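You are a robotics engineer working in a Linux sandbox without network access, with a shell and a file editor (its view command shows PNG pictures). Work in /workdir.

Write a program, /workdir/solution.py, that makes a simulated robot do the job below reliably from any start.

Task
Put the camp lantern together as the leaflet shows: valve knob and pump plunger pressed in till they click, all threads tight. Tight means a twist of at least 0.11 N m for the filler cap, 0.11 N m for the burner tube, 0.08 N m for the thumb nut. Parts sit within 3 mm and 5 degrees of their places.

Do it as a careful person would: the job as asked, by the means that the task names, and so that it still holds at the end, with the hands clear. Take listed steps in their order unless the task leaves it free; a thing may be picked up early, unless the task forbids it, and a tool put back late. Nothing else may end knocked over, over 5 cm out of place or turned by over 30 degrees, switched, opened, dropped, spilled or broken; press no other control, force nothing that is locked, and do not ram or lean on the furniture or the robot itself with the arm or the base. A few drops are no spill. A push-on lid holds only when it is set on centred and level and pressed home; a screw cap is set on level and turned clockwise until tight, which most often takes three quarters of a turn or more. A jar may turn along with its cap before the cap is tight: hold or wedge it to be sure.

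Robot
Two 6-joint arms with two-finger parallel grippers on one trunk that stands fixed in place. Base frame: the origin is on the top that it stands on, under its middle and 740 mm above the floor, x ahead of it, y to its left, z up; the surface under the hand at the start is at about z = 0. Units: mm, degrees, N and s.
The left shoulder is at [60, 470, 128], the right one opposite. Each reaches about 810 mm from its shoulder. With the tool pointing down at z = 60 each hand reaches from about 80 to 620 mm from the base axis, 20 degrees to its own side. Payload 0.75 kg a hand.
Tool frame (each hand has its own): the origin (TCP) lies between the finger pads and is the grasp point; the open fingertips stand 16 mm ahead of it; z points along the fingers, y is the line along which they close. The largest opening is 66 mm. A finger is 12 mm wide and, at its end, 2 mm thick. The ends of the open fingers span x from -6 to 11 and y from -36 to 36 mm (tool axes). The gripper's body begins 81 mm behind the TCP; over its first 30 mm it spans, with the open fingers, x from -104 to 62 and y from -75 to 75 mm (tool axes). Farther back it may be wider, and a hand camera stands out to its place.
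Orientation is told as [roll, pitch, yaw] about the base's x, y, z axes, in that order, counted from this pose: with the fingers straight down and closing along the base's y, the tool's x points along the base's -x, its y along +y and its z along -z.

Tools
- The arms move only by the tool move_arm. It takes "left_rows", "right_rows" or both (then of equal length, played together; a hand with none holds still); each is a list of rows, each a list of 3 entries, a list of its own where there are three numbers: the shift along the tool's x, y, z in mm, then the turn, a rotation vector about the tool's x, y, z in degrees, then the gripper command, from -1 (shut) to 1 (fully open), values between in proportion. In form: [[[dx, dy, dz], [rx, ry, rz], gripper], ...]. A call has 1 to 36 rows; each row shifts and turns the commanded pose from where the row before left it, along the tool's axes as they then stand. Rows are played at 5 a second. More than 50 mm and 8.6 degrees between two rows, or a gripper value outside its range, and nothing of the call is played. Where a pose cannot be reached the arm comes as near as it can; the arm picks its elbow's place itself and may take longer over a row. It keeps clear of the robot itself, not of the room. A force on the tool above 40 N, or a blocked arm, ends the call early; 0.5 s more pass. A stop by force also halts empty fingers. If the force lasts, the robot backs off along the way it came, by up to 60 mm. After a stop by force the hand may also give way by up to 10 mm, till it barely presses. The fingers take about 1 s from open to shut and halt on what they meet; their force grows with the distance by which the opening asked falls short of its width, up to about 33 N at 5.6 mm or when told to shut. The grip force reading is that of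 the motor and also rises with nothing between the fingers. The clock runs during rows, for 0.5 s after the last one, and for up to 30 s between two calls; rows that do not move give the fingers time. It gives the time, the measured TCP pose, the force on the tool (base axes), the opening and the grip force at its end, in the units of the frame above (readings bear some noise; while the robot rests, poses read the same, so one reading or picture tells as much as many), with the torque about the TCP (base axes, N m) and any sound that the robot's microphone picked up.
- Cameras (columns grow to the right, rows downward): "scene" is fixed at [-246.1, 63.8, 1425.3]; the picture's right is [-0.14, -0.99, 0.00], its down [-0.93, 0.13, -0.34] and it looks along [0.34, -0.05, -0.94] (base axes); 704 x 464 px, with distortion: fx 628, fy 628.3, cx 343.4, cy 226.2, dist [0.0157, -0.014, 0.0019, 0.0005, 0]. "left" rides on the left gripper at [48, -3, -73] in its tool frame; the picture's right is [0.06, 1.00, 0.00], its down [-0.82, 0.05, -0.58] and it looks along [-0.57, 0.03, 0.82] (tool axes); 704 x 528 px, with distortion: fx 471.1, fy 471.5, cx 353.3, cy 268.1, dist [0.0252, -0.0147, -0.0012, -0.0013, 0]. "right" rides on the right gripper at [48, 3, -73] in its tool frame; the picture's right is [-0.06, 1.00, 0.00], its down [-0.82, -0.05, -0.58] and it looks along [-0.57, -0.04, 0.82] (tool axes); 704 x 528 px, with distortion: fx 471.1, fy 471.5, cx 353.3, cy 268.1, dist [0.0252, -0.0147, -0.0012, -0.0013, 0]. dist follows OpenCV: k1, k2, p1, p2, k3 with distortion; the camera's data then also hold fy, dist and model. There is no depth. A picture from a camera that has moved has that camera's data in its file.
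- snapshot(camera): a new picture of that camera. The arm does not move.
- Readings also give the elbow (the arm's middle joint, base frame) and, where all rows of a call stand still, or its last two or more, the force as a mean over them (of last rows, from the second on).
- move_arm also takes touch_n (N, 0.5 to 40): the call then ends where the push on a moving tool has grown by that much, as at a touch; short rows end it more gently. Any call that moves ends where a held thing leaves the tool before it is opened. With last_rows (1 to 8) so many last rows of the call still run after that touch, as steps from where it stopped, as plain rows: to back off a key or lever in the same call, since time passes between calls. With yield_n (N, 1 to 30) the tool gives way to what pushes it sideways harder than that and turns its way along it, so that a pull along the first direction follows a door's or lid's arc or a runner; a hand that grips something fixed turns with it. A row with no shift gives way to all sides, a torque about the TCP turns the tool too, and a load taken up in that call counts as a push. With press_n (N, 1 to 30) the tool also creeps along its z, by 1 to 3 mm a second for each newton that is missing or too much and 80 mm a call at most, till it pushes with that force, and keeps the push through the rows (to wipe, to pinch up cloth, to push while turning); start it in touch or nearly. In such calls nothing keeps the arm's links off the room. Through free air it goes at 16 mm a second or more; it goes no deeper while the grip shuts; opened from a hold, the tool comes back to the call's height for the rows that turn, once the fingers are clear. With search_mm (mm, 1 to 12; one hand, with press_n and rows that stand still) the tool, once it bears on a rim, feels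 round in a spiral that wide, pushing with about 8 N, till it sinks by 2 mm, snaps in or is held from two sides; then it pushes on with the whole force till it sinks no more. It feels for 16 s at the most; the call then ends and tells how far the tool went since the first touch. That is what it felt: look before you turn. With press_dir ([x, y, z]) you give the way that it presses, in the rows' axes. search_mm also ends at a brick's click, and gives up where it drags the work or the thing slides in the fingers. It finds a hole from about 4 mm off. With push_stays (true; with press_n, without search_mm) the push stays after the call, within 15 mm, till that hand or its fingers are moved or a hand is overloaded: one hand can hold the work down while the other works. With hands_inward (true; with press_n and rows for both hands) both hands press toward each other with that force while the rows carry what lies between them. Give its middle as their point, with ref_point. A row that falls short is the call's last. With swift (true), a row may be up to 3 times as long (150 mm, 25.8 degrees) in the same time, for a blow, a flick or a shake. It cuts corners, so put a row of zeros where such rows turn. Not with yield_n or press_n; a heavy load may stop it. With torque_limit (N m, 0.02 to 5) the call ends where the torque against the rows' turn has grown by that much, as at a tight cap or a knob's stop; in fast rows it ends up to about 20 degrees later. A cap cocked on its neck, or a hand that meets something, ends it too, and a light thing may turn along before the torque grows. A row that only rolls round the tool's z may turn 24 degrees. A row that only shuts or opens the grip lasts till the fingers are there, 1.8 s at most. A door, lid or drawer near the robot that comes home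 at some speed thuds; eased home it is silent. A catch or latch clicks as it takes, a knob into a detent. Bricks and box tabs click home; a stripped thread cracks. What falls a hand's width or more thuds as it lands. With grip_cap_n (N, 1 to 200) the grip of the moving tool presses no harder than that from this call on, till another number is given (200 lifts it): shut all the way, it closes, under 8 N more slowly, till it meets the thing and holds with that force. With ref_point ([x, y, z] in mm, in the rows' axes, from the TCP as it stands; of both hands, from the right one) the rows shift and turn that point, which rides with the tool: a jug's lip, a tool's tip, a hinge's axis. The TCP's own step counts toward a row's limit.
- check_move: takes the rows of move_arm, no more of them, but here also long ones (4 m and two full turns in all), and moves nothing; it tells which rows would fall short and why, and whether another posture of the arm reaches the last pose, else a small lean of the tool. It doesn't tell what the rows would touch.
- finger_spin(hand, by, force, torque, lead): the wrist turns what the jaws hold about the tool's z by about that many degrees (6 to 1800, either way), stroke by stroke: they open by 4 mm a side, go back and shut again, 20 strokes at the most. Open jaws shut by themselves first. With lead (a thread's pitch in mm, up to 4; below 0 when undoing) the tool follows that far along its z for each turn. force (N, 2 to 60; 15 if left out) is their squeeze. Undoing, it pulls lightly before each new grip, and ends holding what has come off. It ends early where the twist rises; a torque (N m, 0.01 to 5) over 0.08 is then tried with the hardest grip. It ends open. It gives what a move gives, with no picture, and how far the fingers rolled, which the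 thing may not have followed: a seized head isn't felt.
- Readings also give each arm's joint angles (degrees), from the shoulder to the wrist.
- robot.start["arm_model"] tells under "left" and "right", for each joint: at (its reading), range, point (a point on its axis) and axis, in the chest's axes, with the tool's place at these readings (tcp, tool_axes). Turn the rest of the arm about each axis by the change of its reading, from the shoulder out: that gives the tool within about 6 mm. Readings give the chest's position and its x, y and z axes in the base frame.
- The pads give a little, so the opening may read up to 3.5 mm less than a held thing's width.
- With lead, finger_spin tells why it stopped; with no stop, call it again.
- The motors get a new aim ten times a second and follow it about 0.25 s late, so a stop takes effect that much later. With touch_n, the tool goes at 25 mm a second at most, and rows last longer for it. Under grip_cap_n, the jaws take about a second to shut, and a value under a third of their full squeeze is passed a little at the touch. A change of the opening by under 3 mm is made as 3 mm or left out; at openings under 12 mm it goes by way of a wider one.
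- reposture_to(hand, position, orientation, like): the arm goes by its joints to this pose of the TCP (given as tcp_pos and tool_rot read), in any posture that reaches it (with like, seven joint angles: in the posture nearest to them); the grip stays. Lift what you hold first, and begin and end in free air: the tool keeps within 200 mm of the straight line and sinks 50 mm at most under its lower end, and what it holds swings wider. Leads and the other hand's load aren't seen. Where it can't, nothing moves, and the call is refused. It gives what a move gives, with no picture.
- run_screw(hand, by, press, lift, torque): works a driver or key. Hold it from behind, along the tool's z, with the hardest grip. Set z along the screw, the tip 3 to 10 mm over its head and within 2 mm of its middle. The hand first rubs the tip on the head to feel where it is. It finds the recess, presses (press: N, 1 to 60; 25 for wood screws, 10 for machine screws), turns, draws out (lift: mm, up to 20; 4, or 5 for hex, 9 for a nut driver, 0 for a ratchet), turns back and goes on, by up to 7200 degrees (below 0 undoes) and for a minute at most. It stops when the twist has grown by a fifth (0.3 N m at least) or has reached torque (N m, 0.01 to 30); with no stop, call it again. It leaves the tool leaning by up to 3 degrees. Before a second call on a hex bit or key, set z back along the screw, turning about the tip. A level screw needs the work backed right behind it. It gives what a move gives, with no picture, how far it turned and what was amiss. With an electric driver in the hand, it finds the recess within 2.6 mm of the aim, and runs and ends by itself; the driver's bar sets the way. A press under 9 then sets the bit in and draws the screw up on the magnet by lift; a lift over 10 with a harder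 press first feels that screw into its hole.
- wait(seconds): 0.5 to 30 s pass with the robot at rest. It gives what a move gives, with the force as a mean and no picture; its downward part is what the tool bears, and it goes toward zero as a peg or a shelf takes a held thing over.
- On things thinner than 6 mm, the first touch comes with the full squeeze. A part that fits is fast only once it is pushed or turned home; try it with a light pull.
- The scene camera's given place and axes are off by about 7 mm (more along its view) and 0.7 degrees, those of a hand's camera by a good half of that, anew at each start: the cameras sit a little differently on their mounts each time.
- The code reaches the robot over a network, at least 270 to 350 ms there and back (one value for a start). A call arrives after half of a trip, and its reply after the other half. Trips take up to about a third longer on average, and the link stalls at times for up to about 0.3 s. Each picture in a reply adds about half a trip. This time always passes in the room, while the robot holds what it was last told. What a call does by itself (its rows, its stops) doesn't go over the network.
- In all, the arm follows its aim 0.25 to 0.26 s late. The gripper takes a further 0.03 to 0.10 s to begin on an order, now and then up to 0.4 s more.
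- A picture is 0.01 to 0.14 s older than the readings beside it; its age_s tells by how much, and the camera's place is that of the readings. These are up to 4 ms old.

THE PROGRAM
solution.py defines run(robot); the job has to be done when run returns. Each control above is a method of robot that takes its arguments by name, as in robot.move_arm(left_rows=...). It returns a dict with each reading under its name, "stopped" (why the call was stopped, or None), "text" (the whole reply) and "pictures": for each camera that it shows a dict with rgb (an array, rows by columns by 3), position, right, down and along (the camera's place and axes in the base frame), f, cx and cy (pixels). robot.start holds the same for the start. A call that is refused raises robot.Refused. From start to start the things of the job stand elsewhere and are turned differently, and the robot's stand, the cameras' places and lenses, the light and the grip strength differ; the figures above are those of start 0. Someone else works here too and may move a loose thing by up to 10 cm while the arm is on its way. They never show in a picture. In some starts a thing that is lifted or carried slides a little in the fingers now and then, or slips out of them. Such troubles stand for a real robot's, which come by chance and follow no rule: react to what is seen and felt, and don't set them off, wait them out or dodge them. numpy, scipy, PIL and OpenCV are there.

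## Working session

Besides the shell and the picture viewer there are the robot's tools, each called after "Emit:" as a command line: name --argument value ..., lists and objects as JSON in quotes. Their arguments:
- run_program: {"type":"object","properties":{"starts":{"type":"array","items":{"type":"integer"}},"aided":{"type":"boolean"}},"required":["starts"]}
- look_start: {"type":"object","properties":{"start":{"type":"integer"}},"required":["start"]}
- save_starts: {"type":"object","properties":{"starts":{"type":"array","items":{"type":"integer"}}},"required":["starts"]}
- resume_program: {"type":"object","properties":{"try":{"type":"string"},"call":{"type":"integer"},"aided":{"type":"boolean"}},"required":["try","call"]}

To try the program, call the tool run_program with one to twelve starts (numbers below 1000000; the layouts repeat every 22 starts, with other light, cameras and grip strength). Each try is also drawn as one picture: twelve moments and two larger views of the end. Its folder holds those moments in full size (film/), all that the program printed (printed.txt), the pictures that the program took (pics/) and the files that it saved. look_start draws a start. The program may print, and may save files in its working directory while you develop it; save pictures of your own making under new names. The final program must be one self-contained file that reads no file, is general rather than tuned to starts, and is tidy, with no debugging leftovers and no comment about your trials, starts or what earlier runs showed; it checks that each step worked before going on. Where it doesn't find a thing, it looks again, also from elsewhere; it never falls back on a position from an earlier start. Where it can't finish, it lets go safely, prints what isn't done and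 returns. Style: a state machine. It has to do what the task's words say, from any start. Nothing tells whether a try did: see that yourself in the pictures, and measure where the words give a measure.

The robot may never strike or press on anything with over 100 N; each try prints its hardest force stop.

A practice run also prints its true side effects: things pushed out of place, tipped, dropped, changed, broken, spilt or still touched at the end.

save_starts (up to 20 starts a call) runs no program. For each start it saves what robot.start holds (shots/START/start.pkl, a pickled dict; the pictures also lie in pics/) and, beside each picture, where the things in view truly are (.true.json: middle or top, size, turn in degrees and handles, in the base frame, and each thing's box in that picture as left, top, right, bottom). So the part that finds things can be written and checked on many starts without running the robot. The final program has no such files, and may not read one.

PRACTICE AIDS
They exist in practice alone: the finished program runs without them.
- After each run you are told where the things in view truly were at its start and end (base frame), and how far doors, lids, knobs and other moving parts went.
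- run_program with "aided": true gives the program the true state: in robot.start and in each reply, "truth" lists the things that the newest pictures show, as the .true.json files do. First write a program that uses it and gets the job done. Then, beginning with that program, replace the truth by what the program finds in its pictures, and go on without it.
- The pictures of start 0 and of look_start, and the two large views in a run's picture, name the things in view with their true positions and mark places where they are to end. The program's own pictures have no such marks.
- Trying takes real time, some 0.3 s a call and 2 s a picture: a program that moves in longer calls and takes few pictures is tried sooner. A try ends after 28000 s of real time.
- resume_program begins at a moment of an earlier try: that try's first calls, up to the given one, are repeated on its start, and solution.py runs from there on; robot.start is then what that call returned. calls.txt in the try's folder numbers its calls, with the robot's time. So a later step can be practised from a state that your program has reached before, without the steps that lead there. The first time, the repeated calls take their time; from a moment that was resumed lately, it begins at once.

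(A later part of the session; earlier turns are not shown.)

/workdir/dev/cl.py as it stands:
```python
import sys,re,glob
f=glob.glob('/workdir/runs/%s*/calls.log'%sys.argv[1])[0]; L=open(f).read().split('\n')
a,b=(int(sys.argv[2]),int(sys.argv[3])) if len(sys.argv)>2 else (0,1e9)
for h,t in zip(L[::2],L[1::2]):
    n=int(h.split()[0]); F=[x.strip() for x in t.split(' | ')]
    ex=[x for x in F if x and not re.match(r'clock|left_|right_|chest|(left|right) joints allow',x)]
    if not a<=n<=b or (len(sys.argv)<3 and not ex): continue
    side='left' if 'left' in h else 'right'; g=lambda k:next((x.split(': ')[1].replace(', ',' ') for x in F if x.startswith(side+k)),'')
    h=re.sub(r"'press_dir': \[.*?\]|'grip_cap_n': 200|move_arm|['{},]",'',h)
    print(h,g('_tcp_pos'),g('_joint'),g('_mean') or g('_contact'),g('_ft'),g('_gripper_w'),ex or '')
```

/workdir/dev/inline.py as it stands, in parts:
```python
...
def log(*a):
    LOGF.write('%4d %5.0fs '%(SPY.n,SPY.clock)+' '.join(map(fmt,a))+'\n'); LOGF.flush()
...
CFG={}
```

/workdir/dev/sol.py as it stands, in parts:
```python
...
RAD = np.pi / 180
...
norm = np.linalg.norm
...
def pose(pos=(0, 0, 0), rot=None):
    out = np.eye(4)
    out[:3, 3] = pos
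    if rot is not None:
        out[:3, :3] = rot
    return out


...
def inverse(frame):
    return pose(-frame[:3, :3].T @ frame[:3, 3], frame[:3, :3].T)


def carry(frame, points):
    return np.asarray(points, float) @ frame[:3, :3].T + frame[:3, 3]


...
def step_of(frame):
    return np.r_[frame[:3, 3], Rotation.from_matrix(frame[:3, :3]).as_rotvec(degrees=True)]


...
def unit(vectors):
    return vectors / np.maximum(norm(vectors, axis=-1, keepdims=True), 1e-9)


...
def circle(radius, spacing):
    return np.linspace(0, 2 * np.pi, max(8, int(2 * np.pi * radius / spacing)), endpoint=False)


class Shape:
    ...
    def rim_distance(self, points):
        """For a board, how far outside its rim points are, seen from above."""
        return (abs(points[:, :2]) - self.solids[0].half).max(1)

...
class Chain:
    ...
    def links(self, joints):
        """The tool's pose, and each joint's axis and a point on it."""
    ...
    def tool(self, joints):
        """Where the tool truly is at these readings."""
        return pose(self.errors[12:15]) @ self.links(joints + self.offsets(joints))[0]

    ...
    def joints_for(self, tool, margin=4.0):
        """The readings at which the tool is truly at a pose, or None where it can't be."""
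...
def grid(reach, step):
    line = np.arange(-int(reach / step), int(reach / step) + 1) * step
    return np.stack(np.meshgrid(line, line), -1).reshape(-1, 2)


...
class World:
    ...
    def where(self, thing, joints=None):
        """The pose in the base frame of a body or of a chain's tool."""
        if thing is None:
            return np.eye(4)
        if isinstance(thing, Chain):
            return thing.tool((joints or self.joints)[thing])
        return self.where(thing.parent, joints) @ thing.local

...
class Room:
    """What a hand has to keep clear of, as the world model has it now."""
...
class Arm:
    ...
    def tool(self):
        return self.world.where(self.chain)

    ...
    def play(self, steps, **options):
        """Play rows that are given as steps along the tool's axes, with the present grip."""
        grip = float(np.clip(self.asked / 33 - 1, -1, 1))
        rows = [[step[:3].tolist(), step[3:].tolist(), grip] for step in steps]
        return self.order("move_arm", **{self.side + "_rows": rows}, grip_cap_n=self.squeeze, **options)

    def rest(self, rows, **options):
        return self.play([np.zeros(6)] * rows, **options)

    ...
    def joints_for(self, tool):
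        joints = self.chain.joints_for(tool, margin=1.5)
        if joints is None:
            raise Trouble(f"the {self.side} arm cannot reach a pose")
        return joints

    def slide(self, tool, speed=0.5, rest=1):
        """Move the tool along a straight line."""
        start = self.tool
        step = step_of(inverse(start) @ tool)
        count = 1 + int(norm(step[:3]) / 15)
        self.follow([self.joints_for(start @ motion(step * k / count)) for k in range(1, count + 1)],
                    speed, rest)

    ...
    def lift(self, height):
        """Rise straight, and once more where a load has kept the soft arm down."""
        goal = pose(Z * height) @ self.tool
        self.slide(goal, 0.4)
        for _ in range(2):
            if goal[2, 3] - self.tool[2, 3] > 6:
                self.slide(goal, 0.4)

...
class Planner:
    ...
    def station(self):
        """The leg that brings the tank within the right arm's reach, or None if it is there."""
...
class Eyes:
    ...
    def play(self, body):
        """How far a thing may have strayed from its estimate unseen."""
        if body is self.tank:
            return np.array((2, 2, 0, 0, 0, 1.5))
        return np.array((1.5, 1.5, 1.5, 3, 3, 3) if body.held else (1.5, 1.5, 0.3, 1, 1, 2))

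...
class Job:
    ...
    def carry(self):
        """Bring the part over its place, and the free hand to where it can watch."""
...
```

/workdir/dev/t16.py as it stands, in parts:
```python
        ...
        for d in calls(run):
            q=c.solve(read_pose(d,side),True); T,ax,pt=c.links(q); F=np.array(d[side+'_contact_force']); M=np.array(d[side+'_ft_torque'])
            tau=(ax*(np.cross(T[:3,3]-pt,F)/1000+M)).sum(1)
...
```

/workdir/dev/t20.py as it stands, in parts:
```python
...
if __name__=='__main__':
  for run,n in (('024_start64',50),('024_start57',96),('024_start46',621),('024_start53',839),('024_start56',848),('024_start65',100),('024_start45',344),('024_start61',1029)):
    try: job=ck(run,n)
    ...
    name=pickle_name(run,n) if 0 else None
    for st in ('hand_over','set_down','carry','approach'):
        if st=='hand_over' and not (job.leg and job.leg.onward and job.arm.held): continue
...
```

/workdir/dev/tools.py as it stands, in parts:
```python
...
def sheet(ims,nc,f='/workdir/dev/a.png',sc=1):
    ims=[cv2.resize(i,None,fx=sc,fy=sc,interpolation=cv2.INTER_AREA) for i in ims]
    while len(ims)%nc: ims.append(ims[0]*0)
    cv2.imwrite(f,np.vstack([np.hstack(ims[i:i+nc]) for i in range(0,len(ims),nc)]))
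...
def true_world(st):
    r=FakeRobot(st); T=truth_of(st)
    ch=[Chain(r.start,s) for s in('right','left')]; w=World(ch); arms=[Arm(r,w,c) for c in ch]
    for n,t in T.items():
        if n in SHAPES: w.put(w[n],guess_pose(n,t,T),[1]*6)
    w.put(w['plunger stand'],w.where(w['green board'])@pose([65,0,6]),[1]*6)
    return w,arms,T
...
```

```bash
cd /workdir; for n in 250 335 350 389; do grep -A1 "^$n " runs/024_start45/calls.log | tr '|' '\n' | grep -Ev "chest|ft_torque|grip|contact|clock" | cut -c1-330; done; echo; grep -A1 "^359 " runs/024_start61/calls.log | tr '|' '\n' | grep -Ev "chest|ft_torque|grip|contact|clock"| cut -c1-330;  grep -A1 "^111 " runs/024_start56/calls.log | tr '|' '\n' | grep -Ev "chest|ft_torque|grip|contact|clock"| cut -c1-330
```

```text
 left_tcp_pos: [153.1, 163.6, 235.3] 
 left_tool_rot: [4.4, -32.7, -74.8] 
 left_joint angles: [76.4, -27.7, 0.0, 121.2, -6.4, 54.2, 5.0] 
 left_elbow: [39.9, 554.1, 421.0] 
 left hand out of reach, approached as far as the arm can: row 9 (row 9: the arm would meet the robot's body; short by 10.0 mm and 2.0 degrees) 
 right_tcp_pos: [178.3, -105.1, 118.6] 
 right_tool_rot: [4.5, 0.5, 35.0] 
 right_joint angles: [69.9, 6.6, 0.0, 103.2, 4.3, 68.1, 33.4] 
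 right_elbow: [92.1, -381.9, 419.0] 
 left joints allow a turn about the tool's z of: [180.0, -170.0] 
 left_tcp_pos: [227.8, -100.3, 181.5] 
 left_tool_rot: [5.7, -14.6, -93.5] 
 left_joint angles: [73.8, 43.0, 0.0, 34.0, -0.5, 87.4, -19.1] 
 left_elbow: [129.0, 232.2, 306.8] 
 right_tcp_pos: [159.0, -255.0, 277.2] 
 right_tool_rot: [-0.4, -16.1, 22.6] 
 right_joint angles: [76.4, -29.4, 0.0, 109.7, -13.2, 90.3, 52.7] 
 right_elbow: [38.1, -563.0, 418.9] 
 right hand out of reach, approached as far as the arm can: row 6 (row 6: the arm would meet the robot's body; short by 19.0 mm and 1.0 degrees) 
 right joints allow a turn about the tool's z of: [120.0, -220.0] 
 left_tcp_pos: [87.6, 229.6, 147.6] 
 left_tool_rot: [17.6, -16.9, -144.1] 
 left_joint angles: [76.9, -35.7, 0.0, 140.5, 10.0, 52.8, -69.2] 
 left_elbow: [31.0, 593.1, 406.0] 
 left hand out of reach, approached as far as the arm can: row 1 (row 1: the arm would meet the robot's body; short by 33.0 mm and 7.0 degrees) 
 right_tcp_pos: [246.2, -371.1, 294.1] 
 right_tool_rot: [-0.1, -16.1, 30.4] 
 right_joint angles: [27.2, -37.0, 0.0, 111.0, 0.8, 89.9, -3.1] 
 right_elbow: [-58.2, -530.9, 403.8] 
 left joints allow a turn about the tool's z of: [0.0, -240.0] 
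 left_tcp_pos: [227.6, -89.1, 222.9] 
 left_tool_rot: [2.3, -22.3, -55.5] 
 left_joint angles: [76.7, 35.7, 0.0, 40.7, -10.1, 83.6, 21.0] 
 left_elbow: [110.9, 252.0, 337.0] 
 left hand out of reach, approached as far as the arm can: row 1 (row 1: the arm would meet the robot's body; short by 7.0 mm and 2.0 degrees) 
 right_tcp_pos: [246.4, -370.8, 293.7] 
 right_tool_rot: [0.0, -15.7, 30.2] 
 right_joint angles: [27.2, -36.7, 0.0, 110.8, 0.8, 90.2, -2.9] 
 right_elbow: [-57.0, -530.0, 404.0] 
 left joints allow a turn about the tool's z of: [190.0, -150.0] 

 left_tcp_pos: [297.7, -81.2, 187.8] 
 left_tool_rot: [1.8, -30.1, -72.3] 
 left_joint angles: [66.3, 29.7, 0.0, 60.1, 1.4, 60.2, -5.9] 
 left_elbow: [141.2, 286.8, 359.1] 
 right_tcp_pos: [181.4, -183.0, 235.8] 
 right_tool_rot: [3.8, -22.4, 24.8] 
 right_joint angles: [76.5, -20.6, 0.0, 112.5, -15.6, 71.5, 53.7] 
 right_elbow: [48.1, -518.0, 430.0] 
 right hand out of reach, approached as far as the arm can: row 8 (row 8: the arm would meet the robot's body; short by 21.0 mm and 1.0 degrees) 
 right joints allow a turn about the tool's z of: [120.0, -220.0] 
 left_tcp_pos: [131.5, 161.6, 174.9] 
 left_tool_rot: [-2.7, -22.4, -70.7] 
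 left_joint angles: [76.7, -21.0, 0.0, 124.5, 0.5, 54.0, 5.3] 
 left_elbow: [48.2, 520.0, 429.0] 
 left hand out of reach, approached as far as the arm can: row 5 (row 5: the arm would meet the robot's body; short by 4.0 mm and 3.0 degrees) 
 right_tcp_pos: [247.7, -372.0, 295.7] 
 right_tool_rot: [-0.4, -16.2, 29.9] 
 right_joint angles: [27.2, -36.8, 0.0, 110.6, 0.4, 90.0, -2.7] 
 right_elbow: [-58.1, -530.1, 404.0] 
 left joints allow a turn about the tool's z of: [20.0, -170.0] 
 stops so far: 5, the hardest at 40 N
```

```bash
cd /workdir; cat src/30_chain.py | sed -n 1,115p
```

```text
# ------------------------------------------------------------------- kinematics

JOINTS = [0, 1, 3, 4, 5, 6]            # the six that move, among the seven readings
TOOL_IN_FLANGE = turn(Y * 90)[:3, :3]


class Chain:
    """One arm's links, and what has been learned about the errors of its readings."""

    # Unknowns: the camera on its mount (6), the joints' zeros (6), the foot's shift (3), sag (1).
    DOUBT = np.array([5, 5, 5, 0.6, 0.6, 0.6, 0.8, 0.8, 0.8, 2.5, 2.5, 2.5, 6, 6, 3, 0.08])
    DRIFT = np.array([0, 0, 0, 0, 0, 0, 0.003, 0.005, 0.005, 0.01, 0.01, 0.01, 0.04, 0.04, 0.04, 0])

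    def __init__(self, start, side):
        model = start["arm_model"][side]
        points = np.array(model["point"])[JOINTS]
        self.side = side
        self.shoulder = points[1] + start["chest position"]
        self.upper, self.fore = norm(points[2] - points[1]), norm(points[4] - points[2])
        self.hand = norm(model["tcp"] - points[4])
        rise = points[2] - points[1]
        self.lean = np.arctan2(rise[2], np.hypot(*rise[:2])) + model["at"][1] * RAD
        mirror = np.sign(model["axis"][0][2])
        self.signs = np.array([mirror, 1, 1, mirror, 1, mirror])
        self.low, self.high = np.array(model["range"])[JOINTS].T
        self.given_mount = inverse(read_pose(start, side)) @ camera_pose(start["pictures"][side])
        self.errors = np.r_[np.zeros(15), -0.1]

    def links(self, joints):
        """The tool's pose, and each joint's axis and a point on it."""
        a = joints * self.signs
        plane = turn(Z * a[0])[:3, :3]
        slope = self.lean - a[1] * RAD
        elbow = self.shoulder + plane @ [np.cos(slope), 0, np.sin(slope)] * self.upper
        fore = plane @ turn(Y * (a[1] + a[2] - 90))[:3, :3]
        wrist = elbow + fore[:, 0] * self.fore
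        rolled = fore @ turn(X * a[3])[:3, :3]
        flange = rolled @ turn(Y * a[4])[:3, :3] @ turn(X * a[5])[:3, :3]
        axes = np.array([Z, plane[:, 1], plane[:, 1], fore[:, 0], rolled[:, 1], flange[:, 0]])
        points = np.array([self.shoulder, self.shoulder, elbow, wrist, wrist, wrist])
        tool = pose(wrist + flange[:, 0] * self.hand, flange @ TOOL_IN_FLANGE)
        return tool, axes * self.signs[:, None], points

    def solve(self, tool, stretch=False):
        """The joint angles that give a tool pose, or None where it is too far."""
        wrist = tool[:3, 3] - tool[:3, 2] * self.hand - self.shoulder
        out, span = np.hypot(*wrist[:2]), norm(wrist)
        bend = (self.upper ** 2 + span ** 2 - self.fore ** 2) / (2 * self.upper * span)
        if bend > 1 and not stretch:
            return None
        heading = np.arctan2(wrist[1], wrist[0]) / RAD
        slope = np.arctan2(wrist[2], out) + np.arccos(min(bend, 1))
        dip = np.arctan2(self.upper * np.sin(slope) - wrist[2], out - self.upper * np.cos(slope)) / RAD
        rest = (turn(Z * heading) @ turn(Y * dip))[:3, :3].T @ tool[:3, :3] @ TOOL_IN_FLANGE.T
        shoulder = (self.lean - slope) / RAD
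        return self.signs * [heading, shoulder, dip - shoulder + 90,
                             np.arctan2(rest[1, 0], -rest[2, 0]) / RAD,
                             np.arccos(np.clip(rest[0, 0], -1, 1)) / RAD,
                             np.arctan2(rest[0, 1], rest[0, 2]) / RAD]

    def forearm(self, tool):
        """The elbow and the wrist at a tool pose."""
        wrist = tool[:3, 3] - tool[:3, 2] * self.hand
        line, span = unit(wrist - self.shoulder), norm(wrist - self.shoulder)
        out = min((self.upper ** 2 + span ** 2 - self.fore ** 2) / (2 * span), self.upper)
        up = unit(Z - line * line[2]) * np.sqrt(self.upper ** 2 - out ** 2)
        return self.shoulder + line * out + up, wrist

    def load(self, joints):
        """Roughly the torque of the hand's and forearm's weight that bends each joint."""
        tool, axes, points = self.links(joints)
        arms = np.cross(tool[:3, 3] - 120 * tool[:3, 2] - points, -Z) / 1000
        return (axes * arms).sum(1) * [0, 0, 5, 9, 9, 0]

    def offsets(self, joints):
        return self.errors[6:12] + self.errors[15] * self.load(joints)

    def tool(self, joints):
        """Where the tool truly is at these readings."""
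        return pose(self.errors[12:15]) @ self.links(joints + self.offsets(joints))[0]

    def tool_slopes(self, joints):
        """How the true tool moves, in the base frame, with each unknown."""
        _, axes, points = self.links(joints + self.offsets(joints))
        out = np.zeros((6, 16))
        out[:3, 6:12] = np.cross(points + self.errors[12:15], axes).T * RAD
        out[3:, 6:12] = axes.T
        out[:3, 12:15] = np.eye(3)
        out[:, 15] = out[:, 6:12] @ self.load(joints)
        return out

    def joints_for(self, tool, margin=4.0):
        """The readings at which the tool is truly at a pose, or None where it can't be."""
        true = self.solve(pose(-self.errors[12:15]) @ tool)
        if true is None:
            return None
        joints = true - self.offsets(true)
        low = np.maximum(self.low + margin, [-180, -180, 22 + 2 * margin, -120, 16 + margin, -180])
        return joints if (joints > low).all() and (joints < self.high - margin).all() else None

    @property
    def mount(self):
        return self.given_mount @ motion(self.errors[:6])


def read_pose(reply, side):
    roll, pitch, yaw = reply[side + "_tool_rot"]
    return hand_pose(reply[side + "_tcp_pos"], yaw, pitch, roll)


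def camera_pose(picture):
    u, _, vt = np.linalg.svd(np.array([picture[axis] for axis in ("right", "down", "along")]).T)
    return pose(picture["position"], u @ vt)
```

```bash
cd /workdir; cat dev/build.sh; cat > dev/cfg.py <<'E'
def _exp(job):
    arm=job.arm; R=arm.robot
    def rd(rep): 
        f=np.array(rep[arm.side+'_contact_force']); u=unit((arm.tool[:3,3]-arm.chain.shoulder)*[1,1,0]); return np.array([f@u,f[2]])
    # body limits
    for a in job.arms:
        for j2,j3,j5 in ((10,80,90),(-30,110,90),(40,40,90),(10,110,60),(25,110,45)):
            lo,hi=55,90
            for _ in range(5):
                mid=(lo+hi)/2; P=[a.chain.links(a.aim)[0]]+[a.chain.links(np.array([j1,j2,j3,0,j5,0.]))[0] for j1 in (45,mid)]
                rows=[[s[:3].tolist(),s[3:].tolist(),-1 if a is arm else 1] for s in [step_of(inverse(p)@q) for p,q in zip(P,P[1:])]]
                t=R.check_move(**{a.side+'_rows':rows})['text']
                if 'body' in t or 'short' in t.replace('none',''): hi=mid; why=t
                else: lo=mid
            log('limit',a.side,j2,j3,lo,hi,P[-1][:3,3],why[:150] if j2==10 else '')
    home=arm.tool; u=unit((arm.tool[:3,3]-arm.chain.shoulder)*[1,1,0])
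    for speed in (0.04,0.1,0.2):
        for d in (-30,0):
            try: arm.slide(pose(u*d)@home,speed,rest=0); log('ok',speed,d,arm.tool[:3,3],rd(arm.rest(1)))
            except Trouble as e:
                log('STOP',speed,d,arm.tool[:3,3],str(e)[25:45]); arm.lift(home[2,3]-arm.tool[2,3])
    for k in range(10):
        s=arm.joints_for(pose(-u*2.5)@arm.tool)-arm.joints
        try: rep=arm.play([step_of(inverse(arm.chain.links(arm.aim)[0])@arm.chain.links(arm.aim+s)[0])]); arm.aim=arm.aim+s
        except Trouble: break
        log('step',arm.tool[:3,3],arm.joints,rd(rep),bool(rep['stopped']))
    return 'stop'
CFG['resume']=('024_start53',47); CFG['hook']={'set_down':_exp}
E
dev/build.sh
```

```text
#!/bin/bash
# build.sh: dev build (logging inlined) -> solution.py ; build.sh final: clean build -> solution.py
cd /workdir; cat src/*.py > dev/sol.py
grep -vE '^\s*(log|keep)\(' dev/sol.py > dev/final.py
if [ "$1" = final ]; then cp dev/final.py solution.py; else cat dev/sol.py dev/inline.py dev/cfg.py > solution.py; fi
python3 -c "import ast;ast.parse(open('solution.py').read());ast.parse(open('dev/final.py').read())"
```

Emit:
resume_program --try "024_start53" --call 47

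```text
start 53: the program ran to its end; ended at 163 s after 72 calls; force stops 3, the hardest at 40 N; side effects: camp tank is still touched; picture: runs/025_start53/film.png
truly, at the start (base frame, mm): lantern tank middle [394.0, -73.0, 70.0], turned -165.0 degrees; steel collar middle [438.0, 223.0, 27.0], turned -69.0 degrees; burner pan middle [285.0, -435.0, 13.0], turned -90.0 degrees; mesh mantle middle [323.0, 84.0, 29.0], turned -152.0 degrees; lantern globe middle [443.0, -279.0, 56.0], turned 142.0 degrees; globe guard middle [442.0, -472.0, 53.0], turned -99.0 degrees; lantern hood middle [268.0, -268.0, 19.0], turned 163.0 degrees; filler cap middle [346.0, 191.0, 16.0], turned 31.0 degrees; valve knob middle [216.0, 157.0, 10.0], turned 105.0 degrees; pump plunger middle [373.0, 257.0, 13.0], turned 123.0 degrees; burner tube middle [410.0, 80.0, 71.0], turned -90.0 degrees; thumb nut middle [275.0, 80.0, 19.0], turned -90.0 degrees; green parts board middle [345.0, 150.0, 12.0], turned -90.0 degrees; blue parts board middle [360.0, -360.0, 3.0], turned -90.0 degrees; lantern leaflet middle [625.0, 215.0, 133.0], turned -90.0 degrees; teal t-shirt middle [619.0, -312.0, 30.0], its own corners (two of the hem, then the upper outer ends) [[627.0, -351.0, 4.0], [572.0, -338.0, 1.0], [615.0, -250.0, 1.0], [685.0, -375.0, 1.0]], the middle of its top edge [661.0, -315.0, 3.0], 20% lying open
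truly, at the end (base frame, mm): lantern tank middle [382.0, -90.0, 70.0], turned -163.0 degrees; steel collar middle [438.0, 223.0, 27.0], turned -69.0 degrees; burner pan middle [285.0, -435.0, 13.0], turned -90.0 degrees; mesh mantle middle [323.0, 84.0, 29.0], turned -152.0 degrees; lantern globe middle [443.0, -279.0, 56.0], turned 142.0 degrees; globe guard middle [442.0, -472.0, 53.0], turned -99.0 degrees; lantern hood middle [268.0, -268.0, 19.0], turned 163.0 degrees; filler cap middle [346.0, 191.0, 16.0], turned 31.0 degrees; valve knob middle [216.0, 157.0, 10.0], turned 105.0 degrees; pump plunger middle [373.0, 257.0, 13.0], turned 123.0 degrees; burner tube middle [410.0, 80.0, 71.0], turned -90.0 degrees; thumb nut middle [275.0, 80.0, 19.0], turned -90.0 degrees; green parts board middle [345.0, 150.0, 12.0], turned -90.0 degrees; blue parts board middle [360.0, -360.0, 3.0], turned -90.0 degrees; teal t-shirt middle [619.0, -312.0, 30.0], its own corners (two of the hem, then the upper outer ends) [[627.0, -351.0, 4.0], [572.0, -338.0, 1.0], [615.0, -250.0, 1.0], [685.0, -375.0, 1.0]], the middle of its top edge [661.0, -315.0, 3.0], 20% lying open; lantern leaflet middle [625.0, 215.0, 133.0], turned -90.0 degrees
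calls 119 real 39 cpu 0 MB 89 left ['tank']
```

```bash
cd /workdir; cut -c1-220 runs/025_start53/log.txt; python3 dev/cl.py 025_start53 98 112 | cut -c1-130
```

```text
  52   111s limit right 10 80 75.78 76.88 [161.0 -72.0 213.2] right hand would fall short: row 2 (row 2: the arm would meet the robot's body; short by 4.0 mm and 1.0 degrees; no clear posture reaches the last pos
  57   111s limit right -30 110 75.78 76.88 [117.0 -245.5 272.8] 
  62   111s limit right 40 40 75.78 76.88 [199.8 81.0 174.7] 
  67   111s limit right 10 110 76.88 77.97 [137.3 -107.7 63.2] right hand would fall short: row 2 (row 2: the arm would meet the robot's body; short by 9.0 mm and 1.0 degrees; no clear posture reaches the last pos
  72   111s limit right 25 110 76.88 77.97 [142.0 -85.9 -37.3] 
  77   111s limit left 10 80 76.88 77.97 [145.7 68.2 213.2] left hand would fall short: row 2 (row 2: the arm would meet the robot's body; short by 6.0 mm and 1.0 degrees; no clear posture reaches the last pose
  82   111s limit left -30 110 77.97 79.06 [108.4 243.3 272.8] 
  87   111s limit left 40 40 55 56.09 [377.3 -2.0 174.8] 
  92   111s limit left 10 110 76.88 77.97 [137.3 107.5 63.2] left hand would fall short: row 2 (row 2: the arm would meet the robot's body; short by 6.0 mm and 1.0 degrees; no clear posture reaches the last pose
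  97   111s limit left 25 110 76.88 77.97 [142.0 85.6 -37.3] 
  98   133s STOP 0.04 -30 [379.7 -88.2 105.6]  stopped in row 12 (
 101   139s ok 0.04 0 [391.2 -76.9 127.4] [-9.3 -9.8]
 102   141s STOP 0.10 -30 [382.6 -85.7 105.8]  stopped in row 6 (r
 105   146s ok 0.10 0 [389.6 -77.6 127.7] [-16.5 -12.7]
 106   148s STOP 0.20 -30 [379.2 -87.6 106.5]  stopped in row 5 (r
 109   153s ok 0.20 0 [391.2 -77.4 127.6] [-24.4 -14.3]
 110   154s step [391.6 -77.0 126.7] [48.3 35.9 55.7 2.3 90.5 -11.3] [8.3 -4.5] False
 111   155s step [390.0 -79.2 119.8] [48.3 36.0 57.0 2.3 90.0 -11.4] [13.9 -6.1] False
 112   156s step [387.8 -81.7 112.7] [48.3 35.9 58.5 2.3 89.2 -11.3] [20.1 -6.6] False
 113   157s step [386.5 -83.3 108.6] [48.3 35.8 59.4 2.4 88.8 -11.3] [23.6 -7.8] False
 114   158s step [385.4 -84.5 106.1] [48.3 35.6 60.3 2.3 88.2 -11.4] [31.3 -6.7] False
 115   159s step [383.7 -86.8 105.7] [48.3 34.9 61.6 2.3 87.6 -11.5] [29.6 -6.4] False
 116   160s step [382.1 -89.1 105.8] [48.3 34.2 62.7 2.3 87.2 -11.6] [30.2 -6.8] False
 117   161s step [380.3 -91.1 105.9] [48.3 33.6 63.8 2.3 86.7 -11.7] [29.6 -8.9] False
 118   162s step [378.6 -92.4 105.9] [48.3 33.1 64.7 2.3 86.4 -11.6] [28.7 -7.8] False
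 119   163s step [377.6 -94.3 105.8] [48.3 32.7 65.4 2.3 86.2 -11.7] [29.0 -7.1] False
98  right_rows: 23  [385.4 -89.8 106.9] [48.5 34.6 0.0 62.2 2.3 88.1 -11.7] [-15.1 -14.6 -8.8] [0.11 -0.54 0.03] 17.6 ['stops so f
99  right_rows: 5  [385.1 -89.9 124.2] [48.5 34.6 0.0 58.8 2.4 92.0 -11.7] [-4.9 -4.8 -17.2] [0.24 -0.24 0.0] 17.6 ['stops so far:
100  right_rows: 13  [397.0 -78.8 128.3] [48.4 35.6 0.0 56.2 2.3 90.2 -11.3] [-5.7 -5.6 -10.0] [-0.34 0.25 0.0] 17.6 ['stops so fa
101  right_rows: 1  [397.1 -78.5 128.0] [48.4 35.7 0.0 56.2 2.3 90.1 -11.4] [-4.88 -5.28 -9.0] [-0.29 0.21 0.0] 17.6 ['stops so fa
102  right_rows: 11  [388.3 -87.4 107.1] [48.4 35.1 0.0 61.2 2.4 88.1 -11.4] [-16.1 -17.2 -7.6] [0.12 -0.41 -0.03] 17.6 ['stops so
103  right_rows: 5  [389.0 -86.0 124.0] [48.5 35.2 0.0 57.9 2.4 91.4 -11.3] [-6.1 -7.2 -17.2] [0.23 -0.26 0.01] 17.6 ['stops so fa
104  right_rows: 5  [395.4 -79.5 128.7] [48.5 35.8 0.0 55.9 2.3 90.9 -11.7] [-15.5 -18.1 -15.4] [-0.04 0.24 0.07] 17.6 ['stops so 
105  right_rows: 1  [395.7 -79.1 129.0] [48.5 35.8 0.0 55.8 2.3 90.9 -11.7] [-10.68 -12.56 -12.12] [-0.19 0.24 -0.01] 17.6 ['stops
106  right_rows: 7  [384.9 -89.2 107.8] [48.6 34.8 0.0 61.6 2.3 88.7 -11.7] [-16.5 -20.2 -6.4] [0.15 -0.3 -0.08] 17.6 ['stops so f
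107  right_rows: 5  [386.2 -87.6 123.2] [48.6 35.1 0.0 58.3 2.4 91.9 -11.7] [-5.6 -5.8 -18.9] [0.24 -0.18 -0.02] 17.6 ['stops so f
108  right_rows: 4  [397.0 -79.3 128.6] [48.3 35.8 0.0 55.7 2.3 90.8 -11.6] [-16.5 -17.0 -14.9] [-0.31 0.22 0.05] 17.6 ['stops so 
109  right_rows: 1  [397.5 -78.8 129.0] [48.3 35.9 0.0 55.5 2.3 90.8 -11.4] [-16.38 -17.58 -14.83] [-0.05 0.1 0.01] 17.6 ['stops s
110  right_rows: 1  [397.4 -78.9 127.7] [48.3 35.9 0.0 55.8 2.3 90.5 -11.4] [5.7 6.0 -4.5] [-0.29 0.31 0.02] 17.6 ['stops so far: 
111  right_rows: 1  [395.8 -81.0 120.9] [48.3 35.9 0.0 57.1 2.3 89.9 -11.4] [9.1 10.5 -6.1] [-0.28 0.31 0.02] 17.6 ['stops so far:
112  right_rows: 1  [393.6 -83.5 113.9] [48.3 35.9 0.0 58.5 2.3 89.3 -11.4] [13.8 14.6 -6.6] [-0.29 0.35 0.04] 17.6 ['stops so far
```

```bash
cd /workdir
sed -n 60,100p dev/tools.py | cut -c1-200; cat > dev/t21.py <<'E'
from tools import *
ims=[]
for L in [3,4,8,9,11,12,13,14,16,18,19,21]:
    job=true_world(L); w=job.world; job=job
    im=np.full((330,400,3),255,np.uint8); P=lambda p:(int(200-(p[1]+60)*.5),int(330-(p[0]-0)*.55))
    room=Room(w)
    for back,shape in room.boards:
        g=grid(400,4)+(300,0); m=shape.rim_distance(carry(back,np.c_[g,0*g[:,0]]))<0
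        for p in g[m]: cv2.circle(im,P(p),1,(230,220,200),-1)
    for p in room.cloud: cv2.circle(im,P(p),1,(60,60,60),-1)
    for a in np.arange(0,100,.5):
        for r in (440,468): cv2.circle(im,P((60+r*np.cos(a*RAD),-470+r*np.sin(a*RAD))),0,(0,0,255),-1)
    leg=job.planner.station(); t=w.where(job.tank)[:3,3]
    if leg: cv2.arrowedLine(im,P(t),P(leg.rest[:3,3]),(0,160,0),2)
    print(L,t,'%.0f'%norm(t[:2]-(60,-470)),leg and (leg.arm.side,leg.rest[:2,3],'%.0f'%norm(leg.rest[:2,3]-t[:2])))
    cv2.putText(im,str(L),(5,20),0,.7,(0,0,0),2); ims.append(im)
sheet(ims,4)
E
cd dev; OMP_NUM_THREADS=1 python3 t21.py
```

```text
    if t.get('tilt'):
        g=np.array(T['green board']['centre'][:2]); d=np.array(t['centre'][:2])-g; k=abs(d).argmax()
        return tpose(n,t,(0 if d[0]>0 else 180) if k==0 else (90 if d[1]>0 else -90))
    return tpose(n,t)
def true_world(st):
    r=FakeRobot(st); T=truth_of(st)
    ch=[Chain(r.start,s) for s in('right','left')]; w=World(ch); arms=[Arm(r,w,c) for c in ch]
    for n,t in T.items():
        if n in SHAPES: w.put(w[n],guess_pose(n,t,T),[1]*6)
    w.put(w['plunger stand'],w.where(w['green board'])@pose([65,0,6]),[1]*6)
    return w,arms,T
import os
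class _P(pickle.Pickler):
    def persistent_id(s,o):
        if isinstance(o,Shape): return ('shape',[n for n,x in SHAPES.items() if x is o][0])
        if isinstance(o,Part): return ('part',o.name)
        if type(o).__name__ in('Spy','FakeRobot'): return ('robot',0)
        if isinstance(o,itertools.cycle): return ('cycle',0)
class _U(pickle.Unpickler):
    def persistent_load(s,p):
        return globals()[p[1]] if p[0]=='class' else SHAPES[p[1]] if p[0]=='shape' else {q.name:q for q in [TANK]+LEAFLET}[p[1]] if p[0]=='part' else itertools.cycle([(0,0),(12,5),(-12,0)]) if p[0]=='
def save_ck(job,name,n,f):
    if not os.path.exists(f): _P(open(f,'wb')).dump((job,name,n))
def load_ck(f): return _U(open(f,'rb')).load()
def ck(run,n):
    import sol
    sol.log=lambda *a:print(*a); sol.keep=lambda *a:None; sol.truth=lambda n:''
    j=load_ck(glob.glob("/workdir/runs/%s/ck%04d.pkl"%(run,n))[0])[0]
    for o in j.arms+[j.planner,j.fitter]: o.dice=np.random.default_rng(0); o.chance=0
    return j
def plot(panels,f='/workdir/dev/a.png',W=1000,H=170):
    ims=[]
    for name,series in panels:
        im=np.full((H,W,3),255,np.uint8); lo=min(np.min(s) for s in series); hi=max(np.max(s) for s in series)+1e-6
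        for s,c in zip(series,[(255,0,0),(0,0,255),(0,150,0),(0,0,0),(200,0,200)]):
            p=np.c_[np.linspace(50,W-10,len(s)),H-8-(np.array(s)-lo)/(hi-lo)*(H-16)].round().astype(np.int32)
            cv2.polylines(im,[p],False,c,1,cv2.LINE_AA); [cv2.circle(im,tuple(x.tolist()),2,c,-1) for x in p]
        for t,y in(('%.2f'%hi,14),(name,H//2),('%.2f'%lo,H-6)): cv2.putText(im,t,(0,y),0,.42,(0,0,0))
        im[-1]=128; ims.append(im)
    cv2.imwrite(f,np.vstack(ims))Traceback (most recent call last):
  File "/workdir/dev/t21.py", line 4, in <module>
    job=true_world(L); w=job.world; job=job
                         ^^^^^^^^^
AttributeError: 'tuple' object has no attribute 'world'
```

```bash
cd /workdir/dev; sed -i 's/job=true_world(L); w=job.world; job=job/w,arms,T=true_world(L); pl=Planner(w,arms,1)/; s/job.planner.station()/pl.station()/; s/job.tank/w["tank"]/' t21.py; OMP_NUM_THREADS=1 python3 t21.py
```

```text
3 [ 381. -106.    0.] 485 ('right', array([ 340., -130.]), '48')
4 [355.   1.   0.] 556 ('right', array([220., -25.]), '137')
8 [346. -92.   0.] 474 ('right', array([ 320., -115.]), '35')
9 [394. -73.   0.] 519 ('right', array([ 320., -115.]), '85')
11 [393. -93.   0.] 503 ('right', array([ 320., -115.]), '76')
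12 [365. -90.   0.] 487 ('right', array([ 340., -130.]), '47')
13 [386. -97.   0.] 495 ('right', array([ 340., -130.]), '57')
14 [341. -92.   0.] 471 ('right', array([ 320., -115.]), '31')
16 [352. -84.   0.] 484 ('right', array([ 300., -100.]), '54')
18 [379. -86.   0.] 499 ('right', array([ 320., -115.]), '66')
19 [400. -99.   0.] 503 ('right', array([ 335., -125.]), '70')
21 [401.   7.   0.] 586 ('left', array([220., -40.]), '187')
```

View /workdir/dev/a.png

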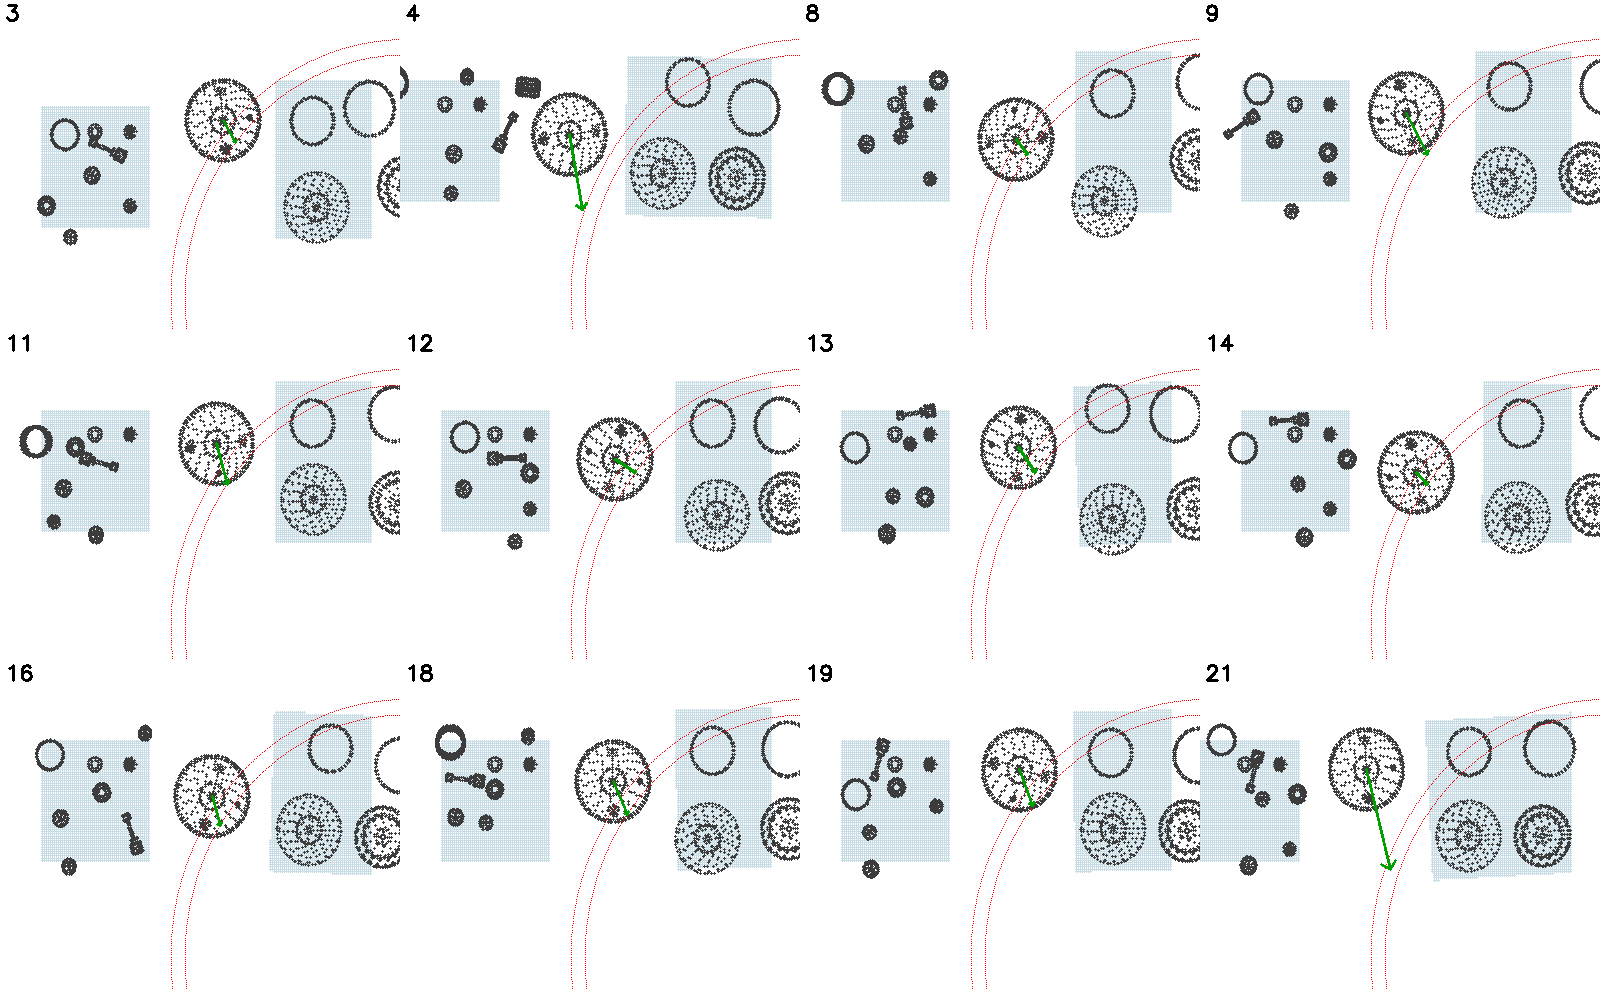

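```bash
cd /workdir; grep -h " search " runs/02[234]_*/log.txt -H | sed -E 's/runs.//; s/.log.txt//; s/ +/ /g' | cut -c1-120; echo; awk '$1>=345 && $1<=430' runs/024_start56/log.txt | grep -Ev " sink |== (tighten|snug)" | sed -E 's/^ *//; s/ +/ /g' | cut -c1-175
```

```text
022_start15: 185 350s search filler cap 3 True [319.0, 128.0] z[6.0, 25.0] y69.0 t0
022_start15: 269 508s search mesh mantle 2 True [506.0, 53.0] z[-8.0, 40.0] y-89.0 t90
022_start15: 273 522s search mesh mantle 0 False [506.0, 53.0] z[-8.0, 40.0] y-89.0 t90
022_start15: 273 522s search mesh mantle 0 False [506.0, 53.0] z[-8.0, 40.0] y-89.0 t90
022_start15: 435 817s search mesh mantle 0 False [506.0, 53.0] z[-8.0, 40.0] y-89.0 t90
022_start15: 436 828s search mesh mantle 0 False [506.0, 53.0] z[-8.0, 40.0] y-89.0 t90
022_start15: 469 882s search mesh mantle 16 True [506.0, 53.0] z[-8.0, 40.0] y-89.0 t90
022_start8: 513 935s search mesh mantle 2 True [501.0, 63.0] z[-2.0, 36.0] y-90.0 t90
022_start8: 614 1136s search globe guard 2 True [448.0, -450.0] z[6.0, 100.0] y-30.0 t0
023_start45: 208 433s search valve knob 3 False [246.0, -134.0] z[66.0, 100.0] y166.0 t90
023_start45: 209 440s search valve knob 0 False [246.0, -134.0] z[66.0, 100.0] y166.0 t90
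023_start45: 244 500s search valve knob 17 False [246.0, -134.0] z[66.0, 100.0] y166.0 t90
023_start45: 251 522s search valve knob 3 False [246.0, -134.0] z[66.0, 100.0] y166.0 t90
023_start45: 252 529s search valve knob 0 False [246.0, -134.0] z[66.0, 100.0] y166.0 t90
023_start45: 285 585s search valve knob 16 False [246.0, -134.0] z[66.0, 100.0] y166.0 t90
023_start45: 292 606s search valve knob 3 False [246.0, -134.0] z[66.0, 100.0] y166.0 t90
023_start45: 293 613s search valve knob 0 False [246.0, -134.0] z[66.0, 100.0] y166.0 t90
023_start45: 328 673s search valve knob 17 False [246.0, -134.0] z[66.0, 100.0] y166.0 t90
023_start45: 335 694s search valve knob 3 False [246.0, -134.0] z[66.0, 100.0] y166.0 t90
023_start45: 336 700s search valve knob 0 False [246.0, -134.0] z[66.0, 100.0] y166.0 t90
023_start45: 371 759s search valve knob 17 False [246.0, -134.0] z[66.0, 100.0] y166.0 t90
023_start45: 378 782s search valve knob 3 False [246.0, -134.0] z[66.0, 100.0] y166.0 t90
023_start45: 379 789s search valve knob 0 False [246.0, -134.0] z[66.0, 100.0] y166.0 t90
023_start45: 414 849s search valve knob 17 False [246.0, -134.0] z[66.0, 100.0] y166.0 t90
023_start46: 128 268s search pump plunger 3 True [386.0, -263.0] z[0.0, 32.0] y140.0 t86
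024_start48: 78 163s search tank 2 True [262.0, -22.0] z[0.0, 140.0] y-77.0 t0
024_start53: 64 141s search tank 3 True [366.0, -88.0] z[0.0, 140.0] y-169.0 t0
024_start56: 80 167s search tank 3 True [343.0, -120.0] z[0.0, 140.0] y160.0 t0
024_start56: 404 752s search tank 3 True [296.0, -137.0] z[0.0, 140.0] y-156.0 t0
024_start56: 478 880s search steel collar 2 True [208.0, -1.0] z[0.0, 42.0] y-133.0 t0
024_start56: 772 1361s search lantern globe 3 True [425.0, -308.0] z[6.0, 106.0] y-93.0 t0
024_start61: 695 1154s search plunger stand 3 True None
024_start65: 53 123s search tank 1 True [400.0, 8.0] z[0.0, 140.0] y4.0 t0

346 641s inserted [0.2 -0.8 3.3 1.3] [393.0, -138.0] z[74.0, 93.0] y-26.0 t0 [343.0, -120.0] z[0.0, 140.0] y160.0 t0
347 645s stroke 109.87 False 0.01 0.05 ()
352 651s track filler cap 1 (0.69 0.24) (1.20 2.39)
352 651s track filler cap 4 (0.58 0.59) (1.16 2.57)
352 651s regrip [-0.9 -0.5 4.9 2.6] [386.0, -140.0] z[74.0, 93.0] y-21.0 t0 [334.0, -128.0] z[0.0, 140.0] y167.0 t0
362 671s stroke 408.05 False 0.03 0.05 ()
367 678s track filler cap 1 (0.68 0.69) (1.37 2.55)
367 678s regrip [0.3 -0.2 2.7 0.5] [380.0, -133.0] z[73.0, 92.0] y178.0 t0 [327.0, -126.0] z[0.0, 140.0] y172.0 t0
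372 691s stroke 705.81 False 0.03 0.05 ()
377 697s track filler cap 1 (0.70 0.71) (1.47 2.50)
377 697s regrip [0.3 -0.0 1.4 0.6] [373.0, -131.0] z[72.0, 91.0] y-31.0 t0 [320.0, -128.0] z[0.0, 140.0] y176.0 t0
382 708s stroke 848.88 True -0.03 0.04 ()
385 712s snug (0.00 0.02 0.06) ()
386 714s stroke 964.10 True -0.02 0.04 ()
389 717s snug (0.00 -0.00 0.00) ()
394 724s track filler cap 1 (0.02 -0.00) (1.35 2.33)
394 724s track filler cap 4 (-0.05 0.17) (0.81 2.18)
394 724s !! TROUBLE the lantern is not where it was
394 724s == recover filler cap 1069s
397 733s == plan filler cap 1073s
404 752s try tank 0.19 0.74 [295.1 -148.4 70.0] 0.01
404 752s search tank 3 True [296.0, -137.0] z[0.0, 140.0] y-156.0 t0
404 752s leg filler cap right 2.20 [-0.0 0.0 20.0 0.0 180.0 0.0] rest False
404 752s == approach filler cap 1090s
406 758s track filler cap 1 (0.77) (1.00)
406 758s == pick filler cap 1094s
408 761s track filler cap 1 (0.65) (1.00)
419 778s gripped 28.60 [0.2 0.7 0.5 -0.2 0.2 -0.0]
420 780s stroke 1024.10 True -0.18 0.04 ()
423 783s snug (0.25 0.29 0.45) ()
423 783s == leave filler cap 1113s
427 790s == check filler cap 1117s
428 790s track filler cap 1 (0.75 0.76) (1.00 0.24)
428 790s checked [0.0 0.2 0.3 1.0] [345.0, -115.0] z[70.0, 89.0] y18.0 t0 [296.0, -137.0] z[0.0, 140.0] y-156.0 t0
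428 790s == plan steel collar 1119s
428 790s leg steel collar left 5.25 [-0.0 0.0 41.0 0.0 180.0 0.0] [205.0 -10.0 0.0] False
428 790s == approach steel collar 1119s
```

```bash
cd /workdir; python3 dev/cl.py 024_start56 345 423 | grep -v snapshot | sed -E "s/'stops so far[^']*',? ?//; s/right_rows: /r/; s/ \[\]$//" | awk '$1<352 || ($1>=360 && $1<=363) || ($1>=370 && $1<=392) || $1>418' | cut -c1-210
```

```text
345  r2  [392.5 -149.9 98.5] [42.5 26.5 0.0 77.5 3.2 80.8 39.5] [-6.7 -7.2 5.4] [0.24 -0.42 0.05] 28.8
346  r2  [392.5 -149.8 98.6] [42.5 26.6 0.0 77.4 3.2 81.0 39.5] [-7.5 -8.7 10.3] [0.16 -0.36 0.04] 28.8
347  r8  press_n: 3  torque_limit: 0.1 [395.4 -148.3 97.8] [42.3 26.8 0.0 77.2 3.5 80.2 149.4] [8.3 4.9 14.3] [-0.21 0.2 0.03] 28.8
348  r1  [395.4 -148.5 97.7] [42.3 26.8 0.0 77.2 3.5 80.3 149.6] [-1.1 -2.6 -3.4] [0.35 -0.46 -0.05] 28.8
349  r3  [393.5 -149.5 97.6] [42.3 26.8 0.0 77.2 3.6 80.9 149.7] [0.44 -0.01 0.4] [0.11 -0.25 -0.01] 37.8
350  r14  [389.9 -148.2 97.9] [42.7 26.8 0.0 77.3 3.6 81.4 -149.1] [-1.7 -1.7 0.9] [-0.09 0.14 -0.04] 37.8
360  r2  [387.7 -152.3 101.8] [42.7 25.7 0.0 78.3 3.2 81.4 -148.9] [14.9 13.4 0.1] [-0.25 0.13 0.06] 37.8
361  r3  [387.2 -152.0 101.9] [42.8 25.6 0.0 78.3 3.1 81.4 -148.9] [12.8 10.85 0.05] [-0.06 0.29 0.02] 29.1
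362  r21  press_n: 3  torque_limit: 0.1 [386.9 -153.0 99.2] [42.9 24.5 0.0 80.6 2.9 78.6 149.2] [1.8 -0.9 0.7] [0.04 -0.18 0.03] 29.1
363  r1  [387.0 -153.1 99.1] [42.8 24.5 0.0 80.6 2.9 78.6 149.9] [4.5 1.4 -2.3] [0.21 -0.31 -0.01] 29.1
370  r2  [381.0 -147.0 101.8] [43.9 24.1 0.0 80.7 2.9 78.6 -148.5] [1.1 2.0 2.3] [-0.14 0.27 0.05] 38.1
371  r3  [380.4 -146.2 101.8] [44.0 24.1 0.0 80.7 2.9 78.5 -148.2] [-2.22 -1.43 1.91] [0.09 0.09 0.03] 28.6
372  r21  press_n: 3  torque_limit: 0.1 [381.3 -147.0 99.0] [43.9 23.9 0.0 81.5 3.0 77.4 149.6] [-4.8 -3.3 0.3] [0.14 -0.17 0.02] 28.6
373  r1  [380.4 -149.9 99.9] [43.8 23.9 0.0 81.3 2.8 78.4 150.0] [-10.5 -9.4 -9.3] [0.23 -0.13 0.0] 28.6
374  r3  [380.7 -149.5 100.4] [43.8 23.9 0.0 81.2 2.8 78.4 150.1] [-5.99 -5.08 -5.23] [0.06 -0.16 0.0] 38.6
375  r14  [381.9 -146.6 103.8] [43.9 23.7 0.0 80.9 2.8 78.0 -149.3] [5.5 5.5 0.4] [-0.05 -0.04 0.04] 38.6
378  r2  [375.7 -146.8 103.1] [44.4 23.6 0.0 81.2 3.0 78.9 -149.4] [0.6 1.6 1.8] [0.03 -0.12 0.02] 38.6
379  r2  [375.8 -145.6 102.4] [44.5 23.6 0.0 81.3 3.0 78.5 -149.1] [1.1 1.4 4.3] [-0.22 0.16 0.08] 38.6
380  r2  [376.5 -144.6 99.9] [44.5 23.8 0.0 81.5 3.0 77.8 -149.0] [1.9 3.1 5.0] [-0.21 0.18 0.09] 38.6
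381  r3  [375.8 -144.1 99.1] [44.5 23.8 0.0 81.7 3.2 77.7 -148.9] [3.97 3.34 8.56] [-0.22 0.11 0.08] 28.6
382  r21  press_n: 3  torque_limit: 0.1 [374.5 -144.3 97.9] [44.6 23.8 0.0 81.9 3.3 77.6 -5.9] [-4.1 -4.4 -1.8] [0.31 -0.18 -0.06] 28.6 ['stopped in row 12 (right hand): the torque grew by the amount asked; the
383  r1  press_n: 3  [374.5 -144.2 98.0] [44.6 23.8 0.0 81.9 3.2 77.6 2.7] [-2.9 -3.7 -2.1] [0.16 0.04 0.03] 28.6
384  r1  press_n: 3  [374.4 -144.2 97.8] [44.7 23.8 0.0 82.0 3.0 77.6 12.9] [4.0 2.7 4.7] [-0.26 0.28 0.08] 28.6
385  r1  press_n: 3  [374.4 -144.2 97.7] [44.7 23.8 0.0 82.0 3.1 77.6 22.5] [2.6 2.7 5.3] [-0.51 0.04 0.14] 28.6
386  r9  press_n: 3  torque_limit: 0.1 [374.6 -144.4 97.1] [44.6 23.7 0.0 82.3 3.2 77.1 107.8] [-5.3 -4.9 0.1] [0.27 -0.03 -0.04] 28.6 ['stopped in row 8 (right hand): the torque grew by the amount asked; the c
387  r1  press_n: 3  [374.6 -144.4 97.0] [44.6 23.7 0.0 82.3 3.2 77.1 116.4] [2.6 2.2 4.0] [-0.35 0.21 0.07] 28.6
388  r1  press_n: 3  [374.6 -144.4 96.9] [44.7 23.7 0.0 82.4 3.1 77.0 126.4] [6.5 4.9 8.8] [-0.25 0.3 0.06] 28.6
389  r1  press_n: 3  [374.6 -144.4 96.8] [44.7 23.6 0.0 82.4 3.1 76.9 136.4] [7.3 6.0 8.6] [-0.2 0.26 0.06] 28.6
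390  r1  [374.6 -144.4 96.8] [44.6 23.6 0.0 82.4 3.1 76.9 136.7] [0.9 1.0 -3.8] [0.16 -0.2 -0.02] 28.6
391  r3  [374.6 -144.9 97.0] [44.6 23.6 0.0 82.4 3.1 77.1 136.7] [0.46 0.55 -5.72] [0.13 -0.23 0.01] 38.6
392  r14  [375.8 -143.9 104.2] [44.6 22.9 0.0 82.0 3.0 77.2 -149.4] [1.4 0.4 -1.8] [0.15 -0.16 -0.03] 38.6
419  r3  [346.5 -129.9 97.5] [48.4 23.5 0.0 82.6 3.4 79.2 -7.9] [2.62 4.22 1.88] [-0.07 0.02 -0.01] 28.6
420  r12  press_n: 3  torque_limit: 0.1 [346.1 -129.8 97.3] [48.5 23.5 0.0 82.6 3.3 79.1 1.1] [-5.3 -5.5 -1.4] [0.25 -0.26 -0.2] 28.6 ['stopped in row 3 (right hand): the torque grew by the amount asked; the co
421  r1  press_n: 3  [345.7 -129.5 97.3] [48.5 23.5 0.0 82.6 3.3 79.1 8.8] [-4.2 -3.6 -1.6] [0.06 0.02 0.28] 28.6
422  r1  press_n: 3  [346.0 -129.1 97.1] [48.5 23.5 0.0 82.6 3.3 79.0 18.1] [3.1 3.3 3.2] [-0.16 0.22 0.34] 28.6
423  r1  press_n: 3  [345.5 -128.8 96.5] [48.6 23.5 0.0 82.8 3.3 78.8 27.5] [4.8 5.1 8.7] [0.13 -0.17 0.48] 28.8
```

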